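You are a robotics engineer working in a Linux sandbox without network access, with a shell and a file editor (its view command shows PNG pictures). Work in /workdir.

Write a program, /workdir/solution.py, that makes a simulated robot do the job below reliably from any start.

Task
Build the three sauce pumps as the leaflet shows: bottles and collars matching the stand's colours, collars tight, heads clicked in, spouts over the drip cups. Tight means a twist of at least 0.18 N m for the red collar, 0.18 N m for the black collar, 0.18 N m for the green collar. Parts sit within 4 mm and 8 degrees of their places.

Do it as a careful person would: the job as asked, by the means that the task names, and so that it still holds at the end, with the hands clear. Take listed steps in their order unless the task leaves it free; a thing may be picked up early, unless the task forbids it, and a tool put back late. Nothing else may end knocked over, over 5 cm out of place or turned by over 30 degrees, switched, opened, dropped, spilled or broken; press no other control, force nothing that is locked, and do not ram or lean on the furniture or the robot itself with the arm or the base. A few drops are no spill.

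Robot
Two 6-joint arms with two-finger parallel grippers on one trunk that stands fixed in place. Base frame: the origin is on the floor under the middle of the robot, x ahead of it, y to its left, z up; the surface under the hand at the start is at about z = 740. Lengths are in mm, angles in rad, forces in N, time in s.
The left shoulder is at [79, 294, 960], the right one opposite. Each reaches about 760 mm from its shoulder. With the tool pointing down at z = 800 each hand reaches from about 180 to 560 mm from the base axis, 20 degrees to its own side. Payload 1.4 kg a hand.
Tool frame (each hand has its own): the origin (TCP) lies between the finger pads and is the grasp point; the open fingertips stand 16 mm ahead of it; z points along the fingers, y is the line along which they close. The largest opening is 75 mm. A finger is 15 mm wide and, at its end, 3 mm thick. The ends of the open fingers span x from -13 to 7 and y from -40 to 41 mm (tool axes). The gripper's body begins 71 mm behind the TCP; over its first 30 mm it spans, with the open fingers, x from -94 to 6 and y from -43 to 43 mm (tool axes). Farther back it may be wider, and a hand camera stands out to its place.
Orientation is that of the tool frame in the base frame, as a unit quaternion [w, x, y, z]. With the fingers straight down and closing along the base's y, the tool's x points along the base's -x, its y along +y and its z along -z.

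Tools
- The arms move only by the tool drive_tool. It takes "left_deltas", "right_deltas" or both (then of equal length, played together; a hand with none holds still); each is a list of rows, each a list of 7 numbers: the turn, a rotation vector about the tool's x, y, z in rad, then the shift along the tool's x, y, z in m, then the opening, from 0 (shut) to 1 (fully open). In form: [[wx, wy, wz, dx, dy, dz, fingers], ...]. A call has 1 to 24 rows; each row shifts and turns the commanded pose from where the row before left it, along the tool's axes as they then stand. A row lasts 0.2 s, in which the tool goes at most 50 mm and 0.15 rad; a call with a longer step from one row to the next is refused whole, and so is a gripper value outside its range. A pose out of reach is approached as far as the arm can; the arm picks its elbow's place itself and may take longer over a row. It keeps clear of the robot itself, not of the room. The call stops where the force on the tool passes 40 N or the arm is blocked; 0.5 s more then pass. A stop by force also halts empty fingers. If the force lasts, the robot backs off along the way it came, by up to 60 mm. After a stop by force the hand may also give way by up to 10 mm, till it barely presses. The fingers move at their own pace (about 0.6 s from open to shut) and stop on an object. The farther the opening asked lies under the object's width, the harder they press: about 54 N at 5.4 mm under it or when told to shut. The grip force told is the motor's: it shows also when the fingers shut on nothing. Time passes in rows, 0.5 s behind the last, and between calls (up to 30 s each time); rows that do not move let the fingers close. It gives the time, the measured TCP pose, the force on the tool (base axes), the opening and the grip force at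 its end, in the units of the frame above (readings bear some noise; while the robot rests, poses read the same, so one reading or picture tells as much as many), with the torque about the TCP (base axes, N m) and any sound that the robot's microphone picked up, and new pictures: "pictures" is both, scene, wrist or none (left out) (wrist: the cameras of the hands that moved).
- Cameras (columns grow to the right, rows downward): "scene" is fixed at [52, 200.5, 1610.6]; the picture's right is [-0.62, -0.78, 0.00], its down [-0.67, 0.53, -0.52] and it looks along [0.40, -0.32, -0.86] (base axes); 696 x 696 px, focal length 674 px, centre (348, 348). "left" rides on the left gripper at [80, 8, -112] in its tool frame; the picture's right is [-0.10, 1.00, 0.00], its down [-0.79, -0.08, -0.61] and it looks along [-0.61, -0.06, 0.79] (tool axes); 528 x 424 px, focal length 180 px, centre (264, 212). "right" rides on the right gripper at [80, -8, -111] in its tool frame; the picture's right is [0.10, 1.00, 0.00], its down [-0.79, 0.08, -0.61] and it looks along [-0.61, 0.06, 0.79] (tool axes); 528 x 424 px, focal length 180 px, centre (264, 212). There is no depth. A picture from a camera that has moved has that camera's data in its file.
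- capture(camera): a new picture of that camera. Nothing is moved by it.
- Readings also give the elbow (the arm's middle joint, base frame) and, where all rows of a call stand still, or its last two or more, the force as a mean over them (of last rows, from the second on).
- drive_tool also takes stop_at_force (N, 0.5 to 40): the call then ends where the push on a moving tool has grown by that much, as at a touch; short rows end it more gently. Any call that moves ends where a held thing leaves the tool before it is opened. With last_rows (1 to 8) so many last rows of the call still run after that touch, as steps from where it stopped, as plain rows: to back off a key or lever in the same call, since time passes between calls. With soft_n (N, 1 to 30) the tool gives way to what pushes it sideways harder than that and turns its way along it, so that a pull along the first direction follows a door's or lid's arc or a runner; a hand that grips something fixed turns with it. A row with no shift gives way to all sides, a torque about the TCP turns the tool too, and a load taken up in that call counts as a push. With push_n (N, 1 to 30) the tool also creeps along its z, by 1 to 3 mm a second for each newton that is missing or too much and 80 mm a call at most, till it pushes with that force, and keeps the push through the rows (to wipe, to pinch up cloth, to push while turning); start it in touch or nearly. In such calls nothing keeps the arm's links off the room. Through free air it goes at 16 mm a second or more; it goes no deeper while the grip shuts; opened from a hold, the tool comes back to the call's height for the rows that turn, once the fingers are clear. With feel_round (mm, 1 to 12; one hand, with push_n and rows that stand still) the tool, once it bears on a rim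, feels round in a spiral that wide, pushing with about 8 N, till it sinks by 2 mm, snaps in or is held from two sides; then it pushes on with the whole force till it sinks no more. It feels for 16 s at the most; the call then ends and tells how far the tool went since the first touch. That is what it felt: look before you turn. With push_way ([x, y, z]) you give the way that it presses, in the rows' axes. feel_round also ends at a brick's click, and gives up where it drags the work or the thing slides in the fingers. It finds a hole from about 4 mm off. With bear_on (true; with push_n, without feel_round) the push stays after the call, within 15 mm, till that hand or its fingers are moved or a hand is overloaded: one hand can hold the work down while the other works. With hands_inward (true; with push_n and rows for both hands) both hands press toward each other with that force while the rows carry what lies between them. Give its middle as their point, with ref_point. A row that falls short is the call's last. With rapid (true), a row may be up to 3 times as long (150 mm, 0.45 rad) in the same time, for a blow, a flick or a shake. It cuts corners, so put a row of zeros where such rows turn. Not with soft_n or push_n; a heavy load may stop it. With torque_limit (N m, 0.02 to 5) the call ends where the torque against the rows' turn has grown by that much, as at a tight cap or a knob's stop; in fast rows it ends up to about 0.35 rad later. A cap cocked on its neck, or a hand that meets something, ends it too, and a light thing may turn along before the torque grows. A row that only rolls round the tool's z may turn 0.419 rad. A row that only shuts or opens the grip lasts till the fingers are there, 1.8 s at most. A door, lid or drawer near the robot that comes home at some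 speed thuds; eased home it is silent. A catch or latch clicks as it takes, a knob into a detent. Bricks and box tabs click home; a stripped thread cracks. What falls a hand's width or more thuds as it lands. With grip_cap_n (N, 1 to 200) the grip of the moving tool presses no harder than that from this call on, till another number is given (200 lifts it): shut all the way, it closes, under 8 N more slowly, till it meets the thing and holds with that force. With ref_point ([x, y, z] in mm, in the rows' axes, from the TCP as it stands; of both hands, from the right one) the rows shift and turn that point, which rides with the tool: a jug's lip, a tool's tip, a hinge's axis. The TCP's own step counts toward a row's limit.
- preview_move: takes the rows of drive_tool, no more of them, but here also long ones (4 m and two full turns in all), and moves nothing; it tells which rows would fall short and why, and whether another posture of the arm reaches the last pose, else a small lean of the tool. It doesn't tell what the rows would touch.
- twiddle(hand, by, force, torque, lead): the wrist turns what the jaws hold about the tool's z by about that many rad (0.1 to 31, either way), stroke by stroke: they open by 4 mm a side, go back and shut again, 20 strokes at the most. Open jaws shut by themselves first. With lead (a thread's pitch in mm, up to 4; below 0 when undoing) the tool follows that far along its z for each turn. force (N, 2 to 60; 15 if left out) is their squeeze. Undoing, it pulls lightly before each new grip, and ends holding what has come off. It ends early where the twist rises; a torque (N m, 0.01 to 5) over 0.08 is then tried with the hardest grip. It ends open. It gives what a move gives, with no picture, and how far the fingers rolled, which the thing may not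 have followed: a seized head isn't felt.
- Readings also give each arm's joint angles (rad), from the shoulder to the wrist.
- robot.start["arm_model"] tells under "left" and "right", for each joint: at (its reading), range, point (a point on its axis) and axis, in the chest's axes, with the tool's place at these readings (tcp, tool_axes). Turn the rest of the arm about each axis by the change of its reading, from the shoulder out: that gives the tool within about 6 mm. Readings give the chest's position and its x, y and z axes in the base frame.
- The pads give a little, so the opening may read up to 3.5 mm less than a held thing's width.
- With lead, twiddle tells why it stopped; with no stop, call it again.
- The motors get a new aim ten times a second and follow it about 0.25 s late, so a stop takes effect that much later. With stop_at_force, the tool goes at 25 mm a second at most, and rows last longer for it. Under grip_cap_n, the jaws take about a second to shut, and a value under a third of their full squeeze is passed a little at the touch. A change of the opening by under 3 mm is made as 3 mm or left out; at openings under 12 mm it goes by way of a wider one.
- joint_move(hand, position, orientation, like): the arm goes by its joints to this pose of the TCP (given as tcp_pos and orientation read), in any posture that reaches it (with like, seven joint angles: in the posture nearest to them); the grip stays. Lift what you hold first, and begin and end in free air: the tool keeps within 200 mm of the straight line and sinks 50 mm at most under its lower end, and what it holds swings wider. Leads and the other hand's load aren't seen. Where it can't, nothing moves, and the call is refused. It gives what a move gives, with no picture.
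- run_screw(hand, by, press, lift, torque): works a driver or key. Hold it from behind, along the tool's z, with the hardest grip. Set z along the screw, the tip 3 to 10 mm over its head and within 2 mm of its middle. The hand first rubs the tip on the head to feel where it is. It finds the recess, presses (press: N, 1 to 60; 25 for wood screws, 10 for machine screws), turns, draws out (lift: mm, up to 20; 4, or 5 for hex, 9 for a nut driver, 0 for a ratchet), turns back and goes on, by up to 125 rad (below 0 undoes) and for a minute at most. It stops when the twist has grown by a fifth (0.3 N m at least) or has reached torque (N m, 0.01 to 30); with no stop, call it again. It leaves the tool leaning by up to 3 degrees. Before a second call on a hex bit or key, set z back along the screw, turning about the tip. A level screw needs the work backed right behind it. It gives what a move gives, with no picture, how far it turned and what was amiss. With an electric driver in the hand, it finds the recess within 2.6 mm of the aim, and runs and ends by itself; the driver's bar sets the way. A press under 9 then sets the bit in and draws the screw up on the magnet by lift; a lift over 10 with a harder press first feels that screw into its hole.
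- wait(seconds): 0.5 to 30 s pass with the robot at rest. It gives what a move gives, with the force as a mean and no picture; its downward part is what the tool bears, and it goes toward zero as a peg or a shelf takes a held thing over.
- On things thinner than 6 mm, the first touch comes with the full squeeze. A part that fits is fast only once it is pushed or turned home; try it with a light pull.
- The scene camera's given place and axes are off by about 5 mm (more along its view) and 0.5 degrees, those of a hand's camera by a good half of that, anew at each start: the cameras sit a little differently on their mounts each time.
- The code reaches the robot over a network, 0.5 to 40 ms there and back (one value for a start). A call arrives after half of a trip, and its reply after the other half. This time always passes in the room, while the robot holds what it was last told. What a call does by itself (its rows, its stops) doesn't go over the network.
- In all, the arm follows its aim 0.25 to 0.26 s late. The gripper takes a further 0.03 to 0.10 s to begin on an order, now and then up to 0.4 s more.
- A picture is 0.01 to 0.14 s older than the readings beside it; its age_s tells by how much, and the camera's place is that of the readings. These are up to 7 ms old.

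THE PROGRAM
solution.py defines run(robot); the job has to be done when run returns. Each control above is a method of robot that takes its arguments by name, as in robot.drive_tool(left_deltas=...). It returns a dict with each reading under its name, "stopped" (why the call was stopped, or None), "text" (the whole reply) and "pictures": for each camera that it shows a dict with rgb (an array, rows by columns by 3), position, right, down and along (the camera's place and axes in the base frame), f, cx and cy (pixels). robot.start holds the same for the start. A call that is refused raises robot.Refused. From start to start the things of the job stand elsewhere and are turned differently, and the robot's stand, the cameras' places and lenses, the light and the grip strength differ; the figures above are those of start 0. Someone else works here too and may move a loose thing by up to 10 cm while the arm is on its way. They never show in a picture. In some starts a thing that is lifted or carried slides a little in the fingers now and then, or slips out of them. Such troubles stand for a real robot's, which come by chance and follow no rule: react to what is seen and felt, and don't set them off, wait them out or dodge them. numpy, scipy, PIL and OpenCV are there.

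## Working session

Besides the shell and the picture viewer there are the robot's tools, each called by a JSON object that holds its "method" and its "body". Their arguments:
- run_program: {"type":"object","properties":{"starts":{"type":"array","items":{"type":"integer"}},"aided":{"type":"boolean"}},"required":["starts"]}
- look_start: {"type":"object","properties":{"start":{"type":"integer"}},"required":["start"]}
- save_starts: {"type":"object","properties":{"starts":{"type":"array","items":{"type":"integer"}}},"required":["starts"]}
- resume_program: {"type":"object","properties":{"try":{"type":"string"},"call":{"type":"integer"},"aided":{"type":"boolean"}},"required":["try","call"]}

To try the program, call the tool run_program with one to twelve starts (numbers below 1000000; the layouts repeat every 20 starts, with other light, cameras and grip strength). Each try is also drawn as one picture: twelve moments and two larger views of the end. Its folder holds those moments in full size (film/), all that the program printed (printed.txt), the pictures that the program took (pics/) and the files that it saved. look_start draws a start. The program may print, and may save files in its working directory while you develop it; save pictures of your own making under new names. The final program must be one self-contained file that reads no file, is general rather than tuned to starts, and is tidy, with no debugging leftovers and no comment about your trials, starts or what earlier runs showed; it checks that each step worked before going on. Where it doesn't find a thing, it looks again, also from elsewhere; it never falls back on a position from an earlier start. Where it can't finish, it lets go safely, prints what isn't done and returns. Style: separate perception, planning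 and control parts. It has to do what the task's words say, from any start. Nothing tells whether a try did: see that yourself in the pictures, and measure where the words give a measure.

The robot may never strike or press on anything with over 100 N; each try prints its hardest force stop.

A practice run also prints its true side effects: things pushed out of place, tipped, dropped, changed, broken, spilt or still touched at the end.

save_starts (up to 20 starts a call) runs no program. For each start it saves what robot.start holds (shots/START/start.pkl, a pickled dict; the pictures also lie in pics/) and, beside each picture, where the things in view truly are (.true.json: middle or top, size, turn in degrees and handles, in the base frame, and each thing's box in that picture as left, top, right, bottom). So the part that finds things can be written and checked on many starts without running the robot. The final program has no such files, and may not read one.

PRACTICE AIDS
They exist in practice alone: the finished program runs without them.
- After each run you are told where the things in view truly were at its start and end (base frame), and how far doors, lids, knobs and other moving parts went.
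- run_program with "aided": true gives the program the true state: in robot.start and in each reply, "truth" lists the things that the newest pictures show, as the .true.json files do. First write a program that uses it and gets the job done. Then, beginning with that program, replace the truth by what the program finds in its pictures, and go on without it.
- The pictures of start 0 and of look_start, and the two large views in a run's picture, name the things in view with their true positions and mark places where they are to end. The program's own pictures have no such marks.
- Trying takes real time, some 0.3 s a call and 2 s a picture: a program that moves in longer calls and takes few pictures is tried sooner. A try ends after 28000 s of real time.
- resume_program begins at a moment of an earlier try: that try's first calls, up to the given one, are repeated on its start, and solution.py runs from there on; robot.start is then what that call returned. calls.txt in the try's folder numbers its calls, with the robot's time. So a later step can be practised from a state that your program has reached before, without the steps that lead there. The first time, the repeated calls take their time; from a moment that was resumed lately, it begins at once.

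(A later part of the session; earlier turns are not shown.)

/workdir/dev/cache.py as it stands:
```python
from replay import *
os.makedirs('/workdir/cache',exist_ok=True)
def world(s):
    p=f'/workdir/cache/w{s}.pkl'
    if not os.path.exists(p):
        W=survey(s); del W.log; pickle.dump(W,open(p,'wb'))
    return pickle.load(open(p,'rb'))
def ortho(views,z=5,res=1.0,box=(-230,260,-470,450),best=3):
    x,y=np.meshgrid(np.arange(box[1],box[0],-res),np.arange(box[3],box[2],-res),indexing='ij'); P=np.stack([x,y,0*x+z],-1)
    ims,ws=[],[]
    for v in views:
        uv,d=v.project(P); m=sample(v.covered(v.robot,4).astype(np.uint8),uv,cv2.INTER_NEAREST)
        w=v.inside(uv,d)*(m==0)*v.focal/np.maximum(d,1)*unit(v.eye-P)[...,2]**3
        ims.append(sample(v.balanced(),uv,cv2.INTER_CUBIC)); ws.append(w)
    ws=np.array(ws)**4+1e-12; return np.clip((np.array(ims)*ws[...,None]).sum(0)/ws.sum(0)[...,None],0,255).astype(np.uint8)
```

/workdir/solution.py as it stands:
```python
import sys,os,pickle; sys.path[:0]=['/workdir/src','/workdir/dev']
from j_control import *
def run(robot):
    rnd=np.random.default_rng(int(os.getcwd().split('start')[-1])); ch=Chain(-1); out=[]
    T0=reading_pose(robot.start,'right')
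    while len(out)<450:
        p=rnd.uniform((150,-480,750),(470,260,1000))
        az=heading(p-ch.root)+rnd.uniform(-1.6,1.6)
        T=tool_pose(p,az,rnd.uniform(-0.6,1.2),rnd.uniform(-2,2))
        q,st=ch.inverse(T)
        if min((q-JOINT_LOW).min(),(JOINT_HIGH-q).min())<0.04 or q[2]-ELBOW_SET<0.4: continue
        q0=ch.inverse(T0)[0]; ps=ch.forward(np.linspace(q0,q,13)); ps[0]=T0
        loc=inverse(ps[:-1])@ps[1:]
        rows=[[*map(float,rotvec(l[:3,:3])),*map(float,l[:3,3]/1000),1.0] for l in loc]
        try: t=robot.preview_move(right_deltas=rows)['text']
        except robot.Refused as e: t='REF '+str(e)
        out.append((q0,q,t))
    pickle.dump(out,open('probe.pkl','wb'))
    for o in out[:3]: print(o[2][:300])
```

```bash
cd /workdir; sed -i 's/W.obstacles=\[Body(b.shape.finish(),b.pose) for b in L\[-1\]\[1\]\]/[setattr(b.shape,"screens",[]) for b in L[-1][1]]; W.obstacles=[Body(b.shape.finish(),b.pose) for b in L[-1][1]]/' dev/plan.py; time python dev/plan.py 2
```

```text
 2 drip cup      at [-176.  203.    5.] up 0.9 cost 0.2 t 0.3 r(-179,203,17 w45 tilt11) r(-12,80,30 w45 tilt30)
 2 drip cup      at [-165.   24.    8.] up 0.8 cost 0.7 t 0.2 r(-172,27,25 w45 tilt23) r(-14,3,36 w45 tilt30)
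 2 drip cup      at [-145.  118.   10.] up 1.0 cost 0.3 t 0.2 r(-146,119,22 w45 tilt10) r(-13,-80,29 w45 tilt10)
 2 red bottle    at [ 26. 200.  52.] up 1.0 cost 1.1 t 0.1 r(24,199,70 w55 tilt30) r(53,80,78 w55 tilt30)
 2 black bottle  at [139. 129.  51.] up 1.0 cost 1.6 t 0.1 r(136,129,69 w55 tilt40) r(53,0,77 w55 tilt40)
 2 green bottle  at [107. 248.  52.] up 1.0 cost 2.9 t 0.2 r(104,248,69 w55 tilt60) r(52,-80,76 w55 tilt60)
 2 tube          at [-128. -252.   12.] up 0.1 cost 1.8 t 0.3 r(-108,-299,25 w21 tilt19) r(50,84,131 w21 tilt70)
 2 tube          at [ 125. -310.   67.] up 1.0 cost 1.1 t 0.4 r(122,-313,124 w21 tilt40) r(55,-4,136 w21 tilt40)
 2 tube          at [  84. -217.   12.] up 0.1 cost 9.9 t 3.0 r(66,-224,20 w8 tilt37) r(-119,59,19 w8 tilt37) r(-118,131,25 w21 tilt25) r(50,-84,132 w21 tilt60)
 2 red collar    at [-60. 180.   8.] up 1.0 cost 1.1 t 0.2 r(-62,181,19 w41 tilt20) r(56,77,126 w41 tilt20)
 2 black collar  at [-123.  304.    7.] up 1.0 cost 1.7 t 0.2 r(-120,300,21 w41 tilt30) r(56,-4,129 w41 tilt30)
 2 green collar  at [-14. 313.   8.] up 1.0 cost 2.7 t 0.2 r(-21,309,19 w41 tilt40) r(50,-74,126 w41 tilt40)
 2 spring        at [ -71. -396.    8.] up 1.0 cost 2.0 t 0.5 r(-75,-398,28 w14 tilt30) r(56,76,159 w14 tilt30)
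 2 spring        at [  41. -157.   18.] up 1.0 cost 2.0 t 1.3 r(41,-160,38 w14 tilt20) r(54,2,160 w14 tilt20)
 2 spring        at [ 125. -106.   18.] up 1.0 cost 2.6 t 1.8 r(121,-106,42 w14 tilt20) r(51,-79,163 w14 tilt20)
 2 head          at [-124.  -98.   10.] up -0.0 cost 2.9 t 0.7 r(-108,-101,21 w8 tilt8) r(49,105,164 w8 tilt90)
 2 head          at [ -91. -344.    9.] up -0.0 cost 4.0 t 0.6 r(-94,-324,21 w8 tilt24) r(27,-2,169 w8 tilt68)
 2 head          at [ -40. -189.   10.] up 0.0 cost 3.2 t 0.7 r(-55,-157,26 w28 tilt16) r(52,-91,168 w28 tilt75)
real	0m15.235s
user	0m15.109s
sys	0m0.116s
```

```bash
cd /workdir; python dev/mk.py dev; (nice -n 19 python dev/plan.py > cache/plan.txt 2>&1 &)
```

```text
(no output)
```

{"method": "run_program", "body": {"starts": [1,2,5,12], "aided": true}}

```text
start 1: the program ran to its end; ended at 2354 s after 2001 calls; force stops 0; side effects: none; picture: runs/034_start1/film.png
truly, at the start (base frame, mm): red bottle middle [535.0, 75.0, 802.0], turned 86.0 degrees; pump tube middle [370.0, -384.0, 762.0], turned -108.0 degrees; spring middle [342.0, -336.0, 768.0], turned 150.0 degrees; drip cup middle [324.0, 85.0, 758.0], turned 168.0 degrees; black bottle middle [600.0, -8.0, 802.0], turned -99.0 degrees; pump tube middle [573.0, -496.0, 762.0], turned -45.0 degrees; spring middle [343.0, -435.0, 768.0], turned 5.0 degrees; drip cup middle [491.0, -67.0, 760.0], turned -12.0 degrees; green bottle middle [624.0, 89.0, 802.0], turned 156.0 degrees; pump tube middle [642.0, -593.0, 762.0], turned -14.0 degrees; spring middle [521.0, -594.0, 768.0], turned -123.0 degrees; drip cup middle [321.0, -38.0, 757.0], turned -165.0 degrees; red collar middle [339.0, -211.0, 758.0], turned 50.0 degrees; pump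 head middle [421.0, -440.0, 773.0], turned -90.0 degrees; black collar middle [471.0, 8.0, 758.0], turned 105.0 degrees; pump head middle [421.0, -495.0, 773.0], turned -90.0 degrees
truly, at the end (base frame, mm): red bottle middle [545.0, -159.0, 810.0], turned 0.0 degrees; pump tube middle [546.0, -159.0, 828.0], turned 57.0 degrees; spring middle [547.0, -159.0, 882.0], turned -15.0 degrees; drip cup middle [480.0, -320.0, 768.0], turned -61.0 degrees; black bottle middle [546.0, -241.0, 810.0], turned -90.0 degrees; pump tube middle [545.0, -240.0, 828.0], turned 139.0 degrees; spring middle [545.0, -240.0, 882.0], turned 4.0 degrees; drip cup middle [480.0, -160.0, 768.0], turned -3.0 degrees; green bottle middle [546.0, -320.0, 810.0], turned 90.0 degrees; pump tube middle [546.0, -319.0, 828.0], turned 4.0 degrees; spring middle [547.0, -319.0, 882.0], turned 140.0 degrees; drip cup middle [480.0, -240.0, 768.0], turned -44.0 degrees; red collar middle [545.0, -159.0, 858.0], turned 72.0 degrees; pump head middle [517.0, -320.0, 897.0], turned -89.0 degrees; black collar middle [546.0, -241.0, 858.0], turned 101.0 degrees; pump head middle [570.0, -225.0, 897.0], turned 121.0 degrees
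Not done: the head of the red pump.
Not done: the head of the black pump.
Not done: the head of the green pump.

start 2: the program crashed; ended at 1529 s after 1224 calls; force stops 0; side effects: none; picture: runs/034_start2/film.png
truly, at the start (base frame, mm): red bottle middle [466.0, 60.0, 802.0], turned 14.0 degrees; pump tube middle [524.0, -357.0, 761.0], turned 112.0 degrees; spring middle [481.0, -297.0, 768.0], turned -173.0 degrees; drip cup middle [275.0, -116.0, 758.0], turned -102.0 degrees; black bottle middle [579.0, -11.0, 802.0], turned 94.0 degrees; pump tube middle [312.0, -391.0, 762.0], turned 28.0 degrees; spring middle [565.0, -246.0, 768.0], turned -33.0 degrees; drip cup middle [295.0, -22.0, 760.0], turned -147.0 degrees; green bottle middle [547.0, 108.0, 802.0], turned 175.0 degrees; pump tube middle [565.0, -450.0, 816.0], turned -90.0 degrees; spring middle [368.0, -535.0, 758.0], turned 135.0 degrees; drip cup middle [263.0, 63.0, 755.0], turned 157.0 degrees; red collar middle [380.0, 40.0, 758.0], turned -90.0 degrees; pump head middle [400.0, -330.0, 760.0], turned -96.0 degrees; black collar middle [317.0, 164.0, 758.0], turned 12.0 degrees; pump head middle [316.0, -237.0, 760.0], turned 91.0 degrees
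truly, at the end (base frame, mm): red bottle middle [495.0, -60.0, 810.0], turned 0.0 degrees; pump tube middle [496.0, -222.0, 828.0], turned 145.0 degrees; spring middle [497.0, -141.0, 882.0], turned 44.0 degrees; drip cup middle [430.0, -140.0, 768.0], turned 32.0 degrees; black bottle middle [497.0, -140.0, 810.0], turned -180.0 degrees; pump tube middle [495.0, -60.0, 828.0], turned 68.0 degrees; spring middle [496.0, -222.0, 883.0], turned 37.0 degrees; drip cup middle [429.0, -60.0, 768.0], turned -61.0 degrees; green bottle middle [496.0, -221.0, 810.0], turned 90.0 degrees; pump tube middle [496.0, -141.0, 828.0], turned 76.0 degrees; spring middle [496.0, -60.0, 882.0], turned -177.0 degrees; drip cup middle [430.0, -220.0, 768.0], turned -81.0 degrees; red collar middle [495.0, -60.0, 858.0], turned -150.0 degrees; pump head middle [490.0, -253.0, 892.0], turned -11.0 degrees; black collar middle [497.0, -140.0, 858.0], turned 148.0 degrees; pump head middle [359.0, -282.0, 772.0], turned 175.0 degrees
Traceback (most recent call last):
  File "solution.py", line 6, in run
    try: m_job.run(R)
         ~~~~~~~~~^^^
  File "/workdir/snap/27190646/m_job.py", line 152, in run
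    Job(robot).run()
    ~~~~~~~~~~~~~~^^
  File "/workdir/snap/27190646/m_job.py", line 136, in run
    self.complete()
    ~~~~~~~~~~~~~^^
  File "/workdir/snap/27190646/m_job.py", line 140, in complete
    self.build()
    ~~~~~~~~~~^^
  File "/workdir/snap/27190646/m_job.py", line 103, in build
    self.do(*task)
    ~~~~~~~^^^^^^^
  File "/workdir/snap/27190646/m_job.py", line 81, in do
    self.hands.insert(self.hands.carry(self.choose(name, colour)), colour)
    ~~~~~~~~~~~~~~~~~^^^^^^^^^^^^^^^^^^^^^^^^^^^^^^^^^^^^^^^^^^^^^^^^^^^^^
  File "/workdir/snap/27190646/l_skills.py", line 176, in insert
    self.confirm(part, views)
    ~~~~~~~~~~~~^^^^^^^^^^^^^
  File "/workdir/snap/27190646/l_skills.py", line 182, in confirm
    views = self.lookout.look_around(part.middle + 15 * STAR, 2, part.middle[2] + np.array([70, 150]))
  File "/workdir/snap/27190646/k_looking.py", line 68, in look_around
    views += [view] * view.located
             ~~~~~~~^~~~~~~~~~~~~~
TypeError: can't multiply sequence by non-int of type 'numpy.bool'

start 5: the program crashed; ended at 1528 s after 1135 calls; force stops 0; side effects: none; picture: runs/034_start5/film.png
truly, at the start (base frame, mm): red bottle middle [443.0, 9.0, 802.0], turned -75.0 degrees; pump tube middle [574.0, -320.0, 762.0], turned 28.0 degrees; spring middle [363.0, -357.0, 768.0], turned -47.0 degrees; drip cup middle [255.0, -173.0, 750.0], turned -115.0 degrees; black bottle middle [576.0, -58.0, 802.0], turned 159.0 degrees; pump tube middle [476.0, -464.0, 761.0], turned -29.0 degrees; spring middle [578.0, -270.0, 768.0], turned 110.0 degrees; drip cup middle [308.0, 79.0, 760.0], turned 65.0 degrees; green bottle middle [569.0, 91.0, 802.0], turned 21.0 degrees; pump tube middle [478.0, -540.0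, 762.0], turned 99.0 degrees; spring middle [427.0, -584.0, 768.0], turned 82.0 degrees; drip cup middle [303.0, 2.0, 760.0], turned -2.0 degrees; red collar middle [424.0, -64.0, 758.0], turned -17.0 degrees; pump head middle [366.0, -422.0, 760.0], turned 32.0 degrees; black collar middle [331.0, -152.0, 758.0], turned 35.0 degrees; pump head middle [297.0, -514.0, 755.0], turned -133.0 degrees
truly, at the end (base frame, mm): red bottle middle [495.0, -160.0, 810.0], turned -90.0 degrees; pump tube middle [495.0, -160.0, 828.0], turned 113.0 degrees; spring middle [495.0, -161.0, 882.0], turned 40.0 degrees; drip cup middle [429.0, -320.0, 768.0], turned -73.0 degrees; black bottle middle [494.0, -240.0, 810.0], turned 90.0 degrees; pump tube middle [494.0, -240.0, 828.0], turned 150.0 degrees; spring middle [495.0, -320.0, 882.0], turned 34.0 degrees; drip cup middle [429.0, -160.0, 768.0], turned -141.0 degrees; green bottle middle [495.0, -320.0, 810.0], turned -1.0 degrees; pump tube middle [495.0, -320.0, 828.0], turned 176.0 degrees; spring middle [495.0, -240.0, 882.0], turned 143.0 degrees; drip cup middle [429.0, -240.0, 768.0], turned -148.0 degrees; red collar middle [495.0, -160.0, 858.0], turned 138.0 degrees; pump head middle [480.0, -136.0, 897.0], turned -149.0 degrees; black collar middle [494.0, -240.0, 858.0], turned 86.0 degrees; pump head middle [491.0, -349.0, 897.0], turned -8.0 degrees
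Traceback (most recent call last):
  File "/workdir/snap/27190646/m_job.py", line 103, in build
    self.do(*task)
    ~~~~~~~^^^^^^^
  File "/workdir/snap/27190646/m_job.py", line 81, in do
    self.hands.insert(self.hands.carry(self.choose(name, colour)), colour)
    ~~~~~~~~~~~~~~~~~^^^^^^^^^^^^^^^^^^^^^^^^^^^^^^^^^^^^^^^^^^^^^^^^^^^^^
  File "/workdir/snap/27190646/l_skills.py", line 176, in insert
    self.confirm(part, views)
    ~~~~~~~~~~~~^^^^^^^^^^^^^
  File "/workdir/snap/27190646/l_skills.py", line 185, in confirm
    raise Setback(f"the {part.kind} does not sit right", part.middle)
j_control.Setback: the head does not sit right

During handling of the above exception, another exception occurred:

Traceback (most recent call last):
  File "solution.py", line 6, in run
    try: m_job.run(R)
         ~~~~~~~~~^^^
  File "/workdir/snap/27190646/m_job.py", line 152, in run
    Job(robot).run()
    ~~~~~~~~~~~~~~^^
  File "/workdir/snap/27190646/m_job.py", line 136, in run
    self.complete()
    ~~~~~~~~~~~~~^^
  File "/workdir/snap/27190646/m_job.py", line 140, in complete
    self.build()
    ~~~~~~~~~~^^
  File "/workdir/snap/27190646/m_job.py", line 106, in build
    self.recover(setback)
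    ~~~~~~~~~~~~^^^^^^^^^
  File "/workdir/snap/27190646/m_job.py", line 94, in recover
    self.lookout.search(setback.place)
    ~~~~~~~~~~~~~~~~~~~^^^^^^^^^^^^^^^
  File "/workdir/snap/27190646/k_looking.py", line 111, in search
    views = self.look_around(points, 14 if place is None else 5, (130, 230))
  File "/workdir/snap/27190646/k_looking.py", line 68, in look_around
    views += [view] * view.located
             ~~~~~~~^~~~~~~~~~~~~~
TypeError: can't multiply sequence by non-int of type 'numpy.bool'

start 12: the program crashed; ended at 1044 s after 763 calls; force stops 0; side effects: none; picture: runs/034_start12/film.png
truly, at the start (base frame, mm): red bottle middle [517.0, 65.0, 802.0], turned 2.0 degrees; pump tube middle [384.0, -270.0, 762.0], turned 169.0 degrees; spring middle [412.0, -367.0, 768.0], turned 125.0 degrees; drip cup middle [635.0, 56.0, 760.0], turned -117.0 degrees; black bottle middle [635.0, -68.0, 802.0], turned -98.0 degrees; pump tube middle [634.0, -228.0, 760.0], turned -54.0 degrees; spring middle [455.0, -321.0, 768.0], turned -35.0 degrees; drip cup middle [365.0, -2.0, 760.0], turned -90.0 degrees; green bottle middle [626.0, 147.0, 802.0], turned 57.0 degrees; pump tube middle [615.0, -450.0, 816.0], turned -90.0 degrees; spring middle [554.0, -484.0, 768.0], turned -61.0 degrees; drip cup middle [317.0, 145.0, 756.0], turned -29.0 degrees; red collar middle [419.0, 85.0, 758.0], turned -157.0 degrees; pump head middle [568.0, -400.0, 760.0], turned -87.0 degrees; black collar middle [305.0, 7.0, 748.0], turned -104.0 degrees; pump head middle [345.0, -355.0, 755.0], turned -140.0 degrees
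truly, at the end (base frame, mm): red bottle middle [579.0, -72.0, 810.0], turned 1.0 degrees; pump tube middle [580.0, -154.0, 828.0], turned 50.0 degrees; spring middle [431.0, -373.0, 768.0], turned 124.0 degrees; drip cup middle [512.0, -74.0, 768.0], turned -112.0 degrees; black bottle middle [580.0, -154.0, 810.0], turned -89.0 degrees; pump tube middle [579.0, -72.0, 828.0], turned 14.0 degrees; spring middle [475.0, -328.0, 768.0], turned -36.0 degrees; drip cup middle [514.0, -154.0, 768.0], turned -71.0 degrees; green bottle middle [580.0, -233.0, 810.0], turned -89.0 degrees; pump tube middle [581.0, -234.0, 828.0], turned -19.0 degrees; spring middle [571.0, -492.0, 768.0], turned -62.0 degrees; drip cup middle [515.0, -234.0, 768.0], turned 119.0 degrees; red collar middle [579.0, -72.0, 858.0], turned -2.0 degrees; pump head middle [586.0, -409.0, 760.0], turned -88.0 degrees; black collar middle [580.0, -154.0, 858.0], turned -23.0 degrees; pump head middle [363.0, -359.0, 755.0], turned -139.0 degrees
Traceback (most recent call last):
  File "/workdir/snap/27190646/m_job.py", line 103, in build
    self.do(*task)
    ~~~~~~~^^^^^^^
  File "/workdir/snap/27190646/m_job.py", line 83, in do
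    self.hands.tighten(part)
    ~~~~~~~~~~~~~~~~~~^^^^^^
  File "/workdir/snap/27190646/l_skills.py", line 235, in tighten
    control.swing(arm, collar.middle, piece, **control.downward(arm, LIGHT_PUSH))
    ~~~~~~~~~~~~~^^^^^^^^^^^^^^^^^^^^^^^^^^^^^^^^^^^^^^^^^^^^^^^^^^^^^^^^^^^^^^^^
  File "/workdir/snap/27190646/j_control.py", line 179, in swing
    self.drive(arm, self.steps_along(arm, postures, 40, False), **options)
    ~~~~~~~~~~^^^^^^^^^^^^^^^^^^^^^^^^^^^^^^^^^^^^^^^^^^^^^^^^^^^^^^^^^^^^
  File "/workdir/snap/27190646/j_control.py", line 74, in drive
    raise Setback(reply["stopped"], arm.tool[:3, 3])
j_control.Setback: stopped in row 5 (right hand): the held thing left the tool; the commanded pose is now the measured one

During handling of the above exception, another exception occurred:

Traceback (most recent call last):
  File "solution.py", line 6, in run
    try: m_job.run(R)
         ~~~~~~~~~^^^
  File "/workdir/snap/27190646/m_job.py", line 152, in run
    Job(robot).run()
    ~~~~~~~~~~~~~~^^
  File "/workdir/snap/27190646/m_job.py", line 136, in run
    self.complete()
    ~~~~~~~~~~~~~^^
  File "/workdir/snap/27190646/m_job.py", line 140, in complete
    self.build()
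    ~~~~~~~~~~^^
  File "/workdir/snap/27190646/m_job.py", line 106, in build
    self.recover(setback)
    ~~~~~~~~~~~~^^^^^^^^^
  File "/workdir/snap/27190646/m_job.py", line 94, in recover
    self.lookout.search(setback.place)
    ~~~~~~~~~~~~~~~~~~~^^^^^^^^^^^^^^^
  File "/workdir/snap/27190646/k_looking.py", line 111, in search
    views = self.look_around(points, 14 if place is None else 5, (130, 230))
  File "/workdir/snap/27190646/k_looking.py", line 68, in look_around
    views += [view] * view.located
             ~~~~~~~^~~~~~~~~~~~~~
TypeError: can't multiply sequence by non-int of type 'numpy.bool'
```

```bash
cd /workdir; for s in 1 2 5 12; do echo == $s; grep -E "SETBACK|BOARD|EARLY|NOT LOC|SURVEY" runs/034_start$s/out.txt | cut -c1-150 | head -24; done; cat cache/plan.txt
```

```text
== 1
[  49    79s cpu  34] SURVEY leaflet [210.8   66.1   -9.67] missing
[ 649   812s cpu  71] SETBACK stopped in row 5 (right hand): the held thing left the tool; the commanded pose is now the measured one [ 79.52  82.   1
[ 684   878s cpu  73] SETBACK stopped in row 5 (right hand): the held thing left the tool; the commanded pose is now the measured one [ 78.67  81.1  1
[ 890  1044s cpu  83] SETBACK the spring does not go in None
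[1133  1244s cpu  97] SETBACK the head does not sit right [ 34.68 131.51 149.25]
[1158  1290s cpu  99] SETBACK the fingers have missed the head [ 21.93 157.44 149.25]
[1301  1406s cpu 106] SETBACK the head does not go in None
[1408  1478s cpu 110] SETBACK the head does not sit right [-29.23  -4.08 149.25]
[1431  1511s cpu 114] SETBACK the fingers have missed the head [ -53.03 -228.01   33.6 ]
[1458  1552s cpu 117] SETBACK the fingers have missed the head [ -51.3  -229.04   33.29]
[1481  1589s cpu 120] SETBACK the fingers have missed the head [ 11.85 183.99 149.25]
[1509  1640s cpu 123] SETBACK the fingers have missed the head [  2.01 211.4  149.25]
[1536  1684s cpu 125] SETBACK the fingers have missed the head [-57.92  -4.14 149.25]
[1562  1727s cpu 127] SETBACK the fingers have missed the head [-57.92  -4.14 149.25]
[1668  1823s cpu 135] SETBACK the head does not sit right [-30.15 -80.63 149.25]
[1689  1851s cpu 137] SETBACK the fingers have missed the head [-30.15 -80.63 149.25]
[1717  1898s cpu 139] SETBACK the fingers have missed the head [-10.05 237.13 149.25]
[1741  1938s cpu 142] SETBACK the fingers have missed the head [-10.05 237.13 149.25]
[1770  1980s cpu 144] SETBACK the fingers have missed the head [-57.92  -4.14 149.25]
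[1794  2016s cpu 146] SETBACK the fingers have missed the head [-57.92  -4.14 149.25]
[1820  2059s cpu 149] SETBACK stopped in row 1 (right hand): the held thing left the tool; the commanded pose is now the measured one [-19.81 -83.39 1
[1845  2100s cpu 152] SETBACK stopped in row 1 (right hand): the held thing left the tool; the commanded pose is now the measured one [-16.13 -84.77 1
[1873  2146s cpu 154] SETBACK the fingers have missed the head [-10.05 237.13 149.25]
[1898  2183s cpu 156] SETBACK the fingers have missed the head [-57.92  -4.14 149.25]
== 2
[  51    81s cpu  36] SURVEY leaflet [218.35 -49.74  -9.45] missing
[ 106   175s cpu  42] SETBACK the drip cup is not where it was [-144.74  118.03    9.77]
[ 295   404s cpu  63] SETBACK no free way None
[ 806  1034s cpu 101] SETBACK the head does not sit right [ 61.63 137.91 149.25]
[ 828  1073s cpu 103] SETBACK the fingers have missed the head [ 77.64 192.45 149.25]
[ 886  1148s cpu 109] SETBACK the head does not sit right [  0.76  17.57 149.25]
[ 909  1185s cpu 111] SETBACK the fingers have missed the head [-26.16  27.84 149.25]
[ 974  1257s cpu 117] SETBACK the head does not sit right [-14.73 -31.12 149.25]
[ 992  1287s cpu 119] SETBACK the head is not where it was [-14.73 -31.12 149.25]
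[1015  1323s cpu 123] SETBACK the fingers have missed the head [ 77.64 192.45 149.25]
[1037  1356s cpu 127] SETBACK the head is not where it was [ 30.84  96.82 156.68]
[1059  1401s cpu 132] SETBACK the fingers have missed the head [ 77.64 192.45 149.25]
[1224  1529s cpu 142] NOT LOCATED r 748 0.31 [0. 0. 0. 0. 0. 0.]
== 5
[  51    84s cpu  34] SURVEY leaflet [206.96  64.33  -9.53] missing
[  51    84s cpu  34] EARLY tube [134.83 -81.23  12.05]
[ 132   202s cpu  42] SETBACK the drip cup does not sit right [-11.35  -0.06  19.21]
[ 822  1041s cpu  99] SETBACK the head does not sit right [ 26.47 128.79 149.25]
[ 847  1087s cpu 101] SETBACK the fingers have missed the head [ 11.22 152.3  149.25]
[ 902  1168s cpu 109] SETBACK the head does not sit right [ 16.09  38.77 144.96]
[ 921  1207s cpu 112] SETBACK the head is not where it was [ 15.17  38.03 146.22]
[ 975  1278s cpu 117] SETBACK the head does not sit right [ -2.34 -79.12 149.25]
[ 996  1309s cpu 119] SETBACK the fingers have missed the head [ -2.34 -79.12 149.25]
[1019  1343s cpu 121] SETBACK the fingers have missed the head [ 11.22 152.3  149.25]
[1044  1385s cpu 123] SETBACK the fingers have missed the head [ 11.22 152.3  149.25]
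[1105  1485s cpu 132] NOT LOCATED l 378 0.25 [0. 0. 0. 0. 0. 0.]
[1129  1515s cpu 134] SETBACK the head does not sit right [ 24.14  46.77 149.25]
[1135  1528s cpu 134] NOT LOCATED l 679 0.29 [0. 0. 0. 0. 0. 0.]
== 12
[  52    89s cpu  37] SURVEY leaflet [230.46  -5.12  -9.56] missing tube
[  63   139s cpu  43] SURVEY missing
[  63   139s cpu  44] EARLY tube [144.22 -88.78  10.42]
[ 479   621s cpu  72] SETBACK stopped in row 5 (right hand): the held thing left the tool; the commanded pose is now the measured one [ 76.51 -75.34 1
[ 707   946s cpu  83] SETBACK the fingers have missed the red collar [ 56.22  80.11 110.  ]
[ 712   951s cpu  83] BOARD MOVED [ 0.   -0.   -0.98 22.8  -7.64  0.  ] 0.01 0.64
[ 728   987s cpu  85] NOT LOCATED r 420 0.29 [0. 0. 0. 0. 0. 0.]
[ 750  1020s cpu  85] SETBACK stopped in row 5 (right hand): the held thing left the tool; the commanded pose is now the measured one [ 83.69  68.44 1
[ 763  1044s cpu  86] NOT LOCATED r 574 0.31 [0. 0. 0. 0. 0. 0.]
 0 EARLY spring        at [ 181. -134.   -3.] up -0.0 cost 500.0 -> 1000.0 t 2.2 
 0 black collar  at [-189.  173.   -2.] up -1.0 cost 1000.0 t 1.1 
 0 spring        at [ 183. -254.    8.] up -1.0 cost 1000.0 t 5.5 
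 0 spring        at [ 181. -134.   -3.] up -0.0 cost 1000.0 t 4.0 
 1 tube          at [ 152. -353.   14.] up -0.2 cost 8.2 t 2.0 r(132,-395,13 w21 tilt55) r(47,-71,148 w21 tilt90)
 2 tube          at [  84. -217.   12.] up 0.1 cost 9.9 t 5.0 r(66,-224,20 w8 tilt37) r(-119,59,19 w8 tilt37) r(-118,131,25 w21 tilt25) r(50,-84,132 w21 tilt60)
 3 EARLY tube          at [ 187. -100.    2.] up 0.1 cost 500.0 -> 1000.0 t 1.7 
 3 tube          at [ 187. -100.    2.] up 0.1 cost 1000.0 t 2.4 
 4 tube          at [  81. -241.   12.] up 0.1 cost 9.9 t 6.9 r(67,-229,21 w8 tilt32) r(25,211,21 w8 tilt27) l(52,277,25 w21 tilt23) l(49,3,132 w21 tilt60)
 4 tube          at [ 202. -153.    2.] up 0.1 cost 10.1 t 16.5 r(194,-141,10 w8 tilt23) r(-76,222,20 w8 tilt21) r(-131,256,21 w21 tilt13) r(53,-78,130 w21 tilt70)
 5 EARLY tube          at [135. -81.  12.] up 0.1 cost 500.0 -> 1.7 t 2.8 r(141,-94,24 w21 tilt27) r(-134,-45,23 w21 tilt27)
 6 EARLY head          at [ 148. -104.   10.] up -0.0 cost 500.0 -> 3.2 t 4.3 r(145,-77,23 w10 tilt31) r(-74,261,23 w10 tilt31)
 6 tube          at [  40. -138.   12.] up 0.1 cost 8.3 t 18.3 r(53,-140,22 w21 tilt39) r(-125,-279,22 w21 tilt37) r(-129,-321,24 w21 tilt43) r(52,76,134 w21 tilt40)
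 6 tube          at [  66. -251.   12.] up 0.1 cost 8.5 t 16.8 r(77,-255,21 w21 tilt49) r(-127,50,21 w21 tilt47) r(-134,92,24 w21 tilt34) r(49,-1,133 w21 tilt50)
 6 tube          at [ 107. -377.    6.] up 0.0 cost 8.8 t 5.1 r(91,-370,14 w8 tilt33) r(-124,-191,19 w8 tilt27) r(-111,-260,25 w21 tilt23) r(50,-84,132 w21 tilt60)
 7 EARLY spring        at [227. 117.  -3.] up -0.0 cost 500.0 -> 1000.0 t 2.6 
 7 spring        at [227. 117.  -3.] up -0.0 cost 1000.0 t 5.4 
 8 EARLY tube          at [ 164. -168.    7.] up 0.0 cost 500.0 -> 1000.0 t 1.9 
 8 EARLY tube          at [175.  -7.   1.] up 0.1 cost 500.0 -> 2.3 t 2.1 r(173,42,17 w21 tilt33) r(-87,-241,28 w21 tilt7)
 8 EARLY spring        at [176. -73.   7.] up 0.0 cost 500.0 -> 1000.0 t 2.8 
 8 EARLY spring        at [216. 204.  -3.] up -0.0 cost 500.0 -> 1000.0 t 2.7 
 8 tube          at [ 164. -168.    7.] up 0.0 cost 1000.0 t 3.8 
 8 spring        at [176. -73.   7.] up 0.0 cost 1000.0 t 3.6 
 8 spring        at [216. 204.  -3.] up -0.0 cost 1000.0 t 3.2 
 9 tube          at [ 161. -285.    7.] up 0.0 cost 160.0 t 5.0 r(191,-329,13 w21 tilt60) r(-51,247,29 w21 tilt30) l(-48,250,21 w21 tilt13) l(53,2,130 w21 tilt70)
 9 tube          at [167. -58.   6.] up 0.0 cost 11.0 t 5.3 r(178,-18,17 w21 tilt25) r(-25,293,27 w21 tilt36) l(-13,294,21 w21 tilt13) l(53,-78,130 w21 tilt70)
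10 tube          at [ 160. -339.   10.] up 0.2 cost 1000.0 t 2.1 
11 EARLY tube          at [139. -13.  12.] up -0.0 cost 500.0 -> 2.5 t 2.4 r(172,11,19 w21 tilt32) r(-76,326,25 w21 tilt39)
11 tube          at [  73. -178.   12.] up 0.1 cost 9.7 t 6.2 r(56,-170,21 w8 tilt32) r(-116,119,21 w8 tilt27) l(-99,189,25 w21 tilt33) l(50,4,133 w21 tilt50)
11 tube          at [ 159. -312.    5.] up 0.0 cost 1000.0 t 3.1 
12 EARLY tube          at [144. -89.  11.] up 0.2 cost 500.0 -> 1.7 t 2.5 r(114,-133,30 w21 tilt17) r(-108,-19,28 w21 tilt13)
12 drip cup      at [144. 196.  10.] up 1.0 cost 1000.0 t 1.0 
13 EARLY tube          at [150. -14.   9.] up 0.2 cost 500.0 -> 2.2 t 2.3 r(123,-54,28 w21 tilt20) r(-97,271,27 w21 tilt17)
13 tube          at [ 141. -359.   12.] up -0.0 cost 1000.0 t 2.6 
14 spring        at [ 171. -269.    8.] up 1.0 cost 1000.0 t 5.4 
15 spring        at [ 170. -269.    8.] up -1.0 cost 1000.0 t 4.4 
16 EARLY spring        at [216.  85.  -3.] up -0.0 cost 500.0 -> 1000.0 t 3.2 
16 spring        at [-168.  -77.   -3.] up 0.0 cost 1000.0 t 3.1 
16 spring        at [216.  85.  -3.] up -0.0 cost 1000.0 t 3.1 
17 EARLY spring        at [ 236. -206.   -3.] up -0.0 cost 500.0 -> 1000.0 t 2.5 
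17 tube          at [153. -23.  12.] up -0.1 cost 10.0 t 5.2 r(143,-39,22 w8 tilt36) r(-69,312,16 w8 tilt47) l(-2,335,21 w21 tilt13) l(53,2,130 w21 tilt70)
17 head          at [-103. -145.   20.] up -0.7 cost 9.1 t 1.6 r(-84,-163,39 w10 tilt20) r(-70,264,23 w10 tilt31) l(-107,264,21 w8 tilt24) l(33,97,164 w8 tilt90)
18 EARLY tube          at [  94. -161.   12.] up 0.1 cost 500.0 -> 1000.0 t 62.7 
18 EARLY tube          at [  94. -161.   12.] up 0.1 cost 500.0 -> 1000.0 t 66.5 
18 EARLY head          at [ 150. -129.   14.] up 0.0 cost 500.0 -> 3.8 t 0.8 r(168,-109,27 w10 tilt31) r(-122,-66,23 w10 tilt31)
18 EARLY spring        at [176. -19.   7.] up -0.0 cost 500.0 -> 1000.0 t 2.4 
18 tube          at [  94. -161.   12.] up 0.1 cost 1000.0 t 45.3 
18 spring        at [176. -19.   7.] up -0.0 cost 1000.0 t 3.5 
```

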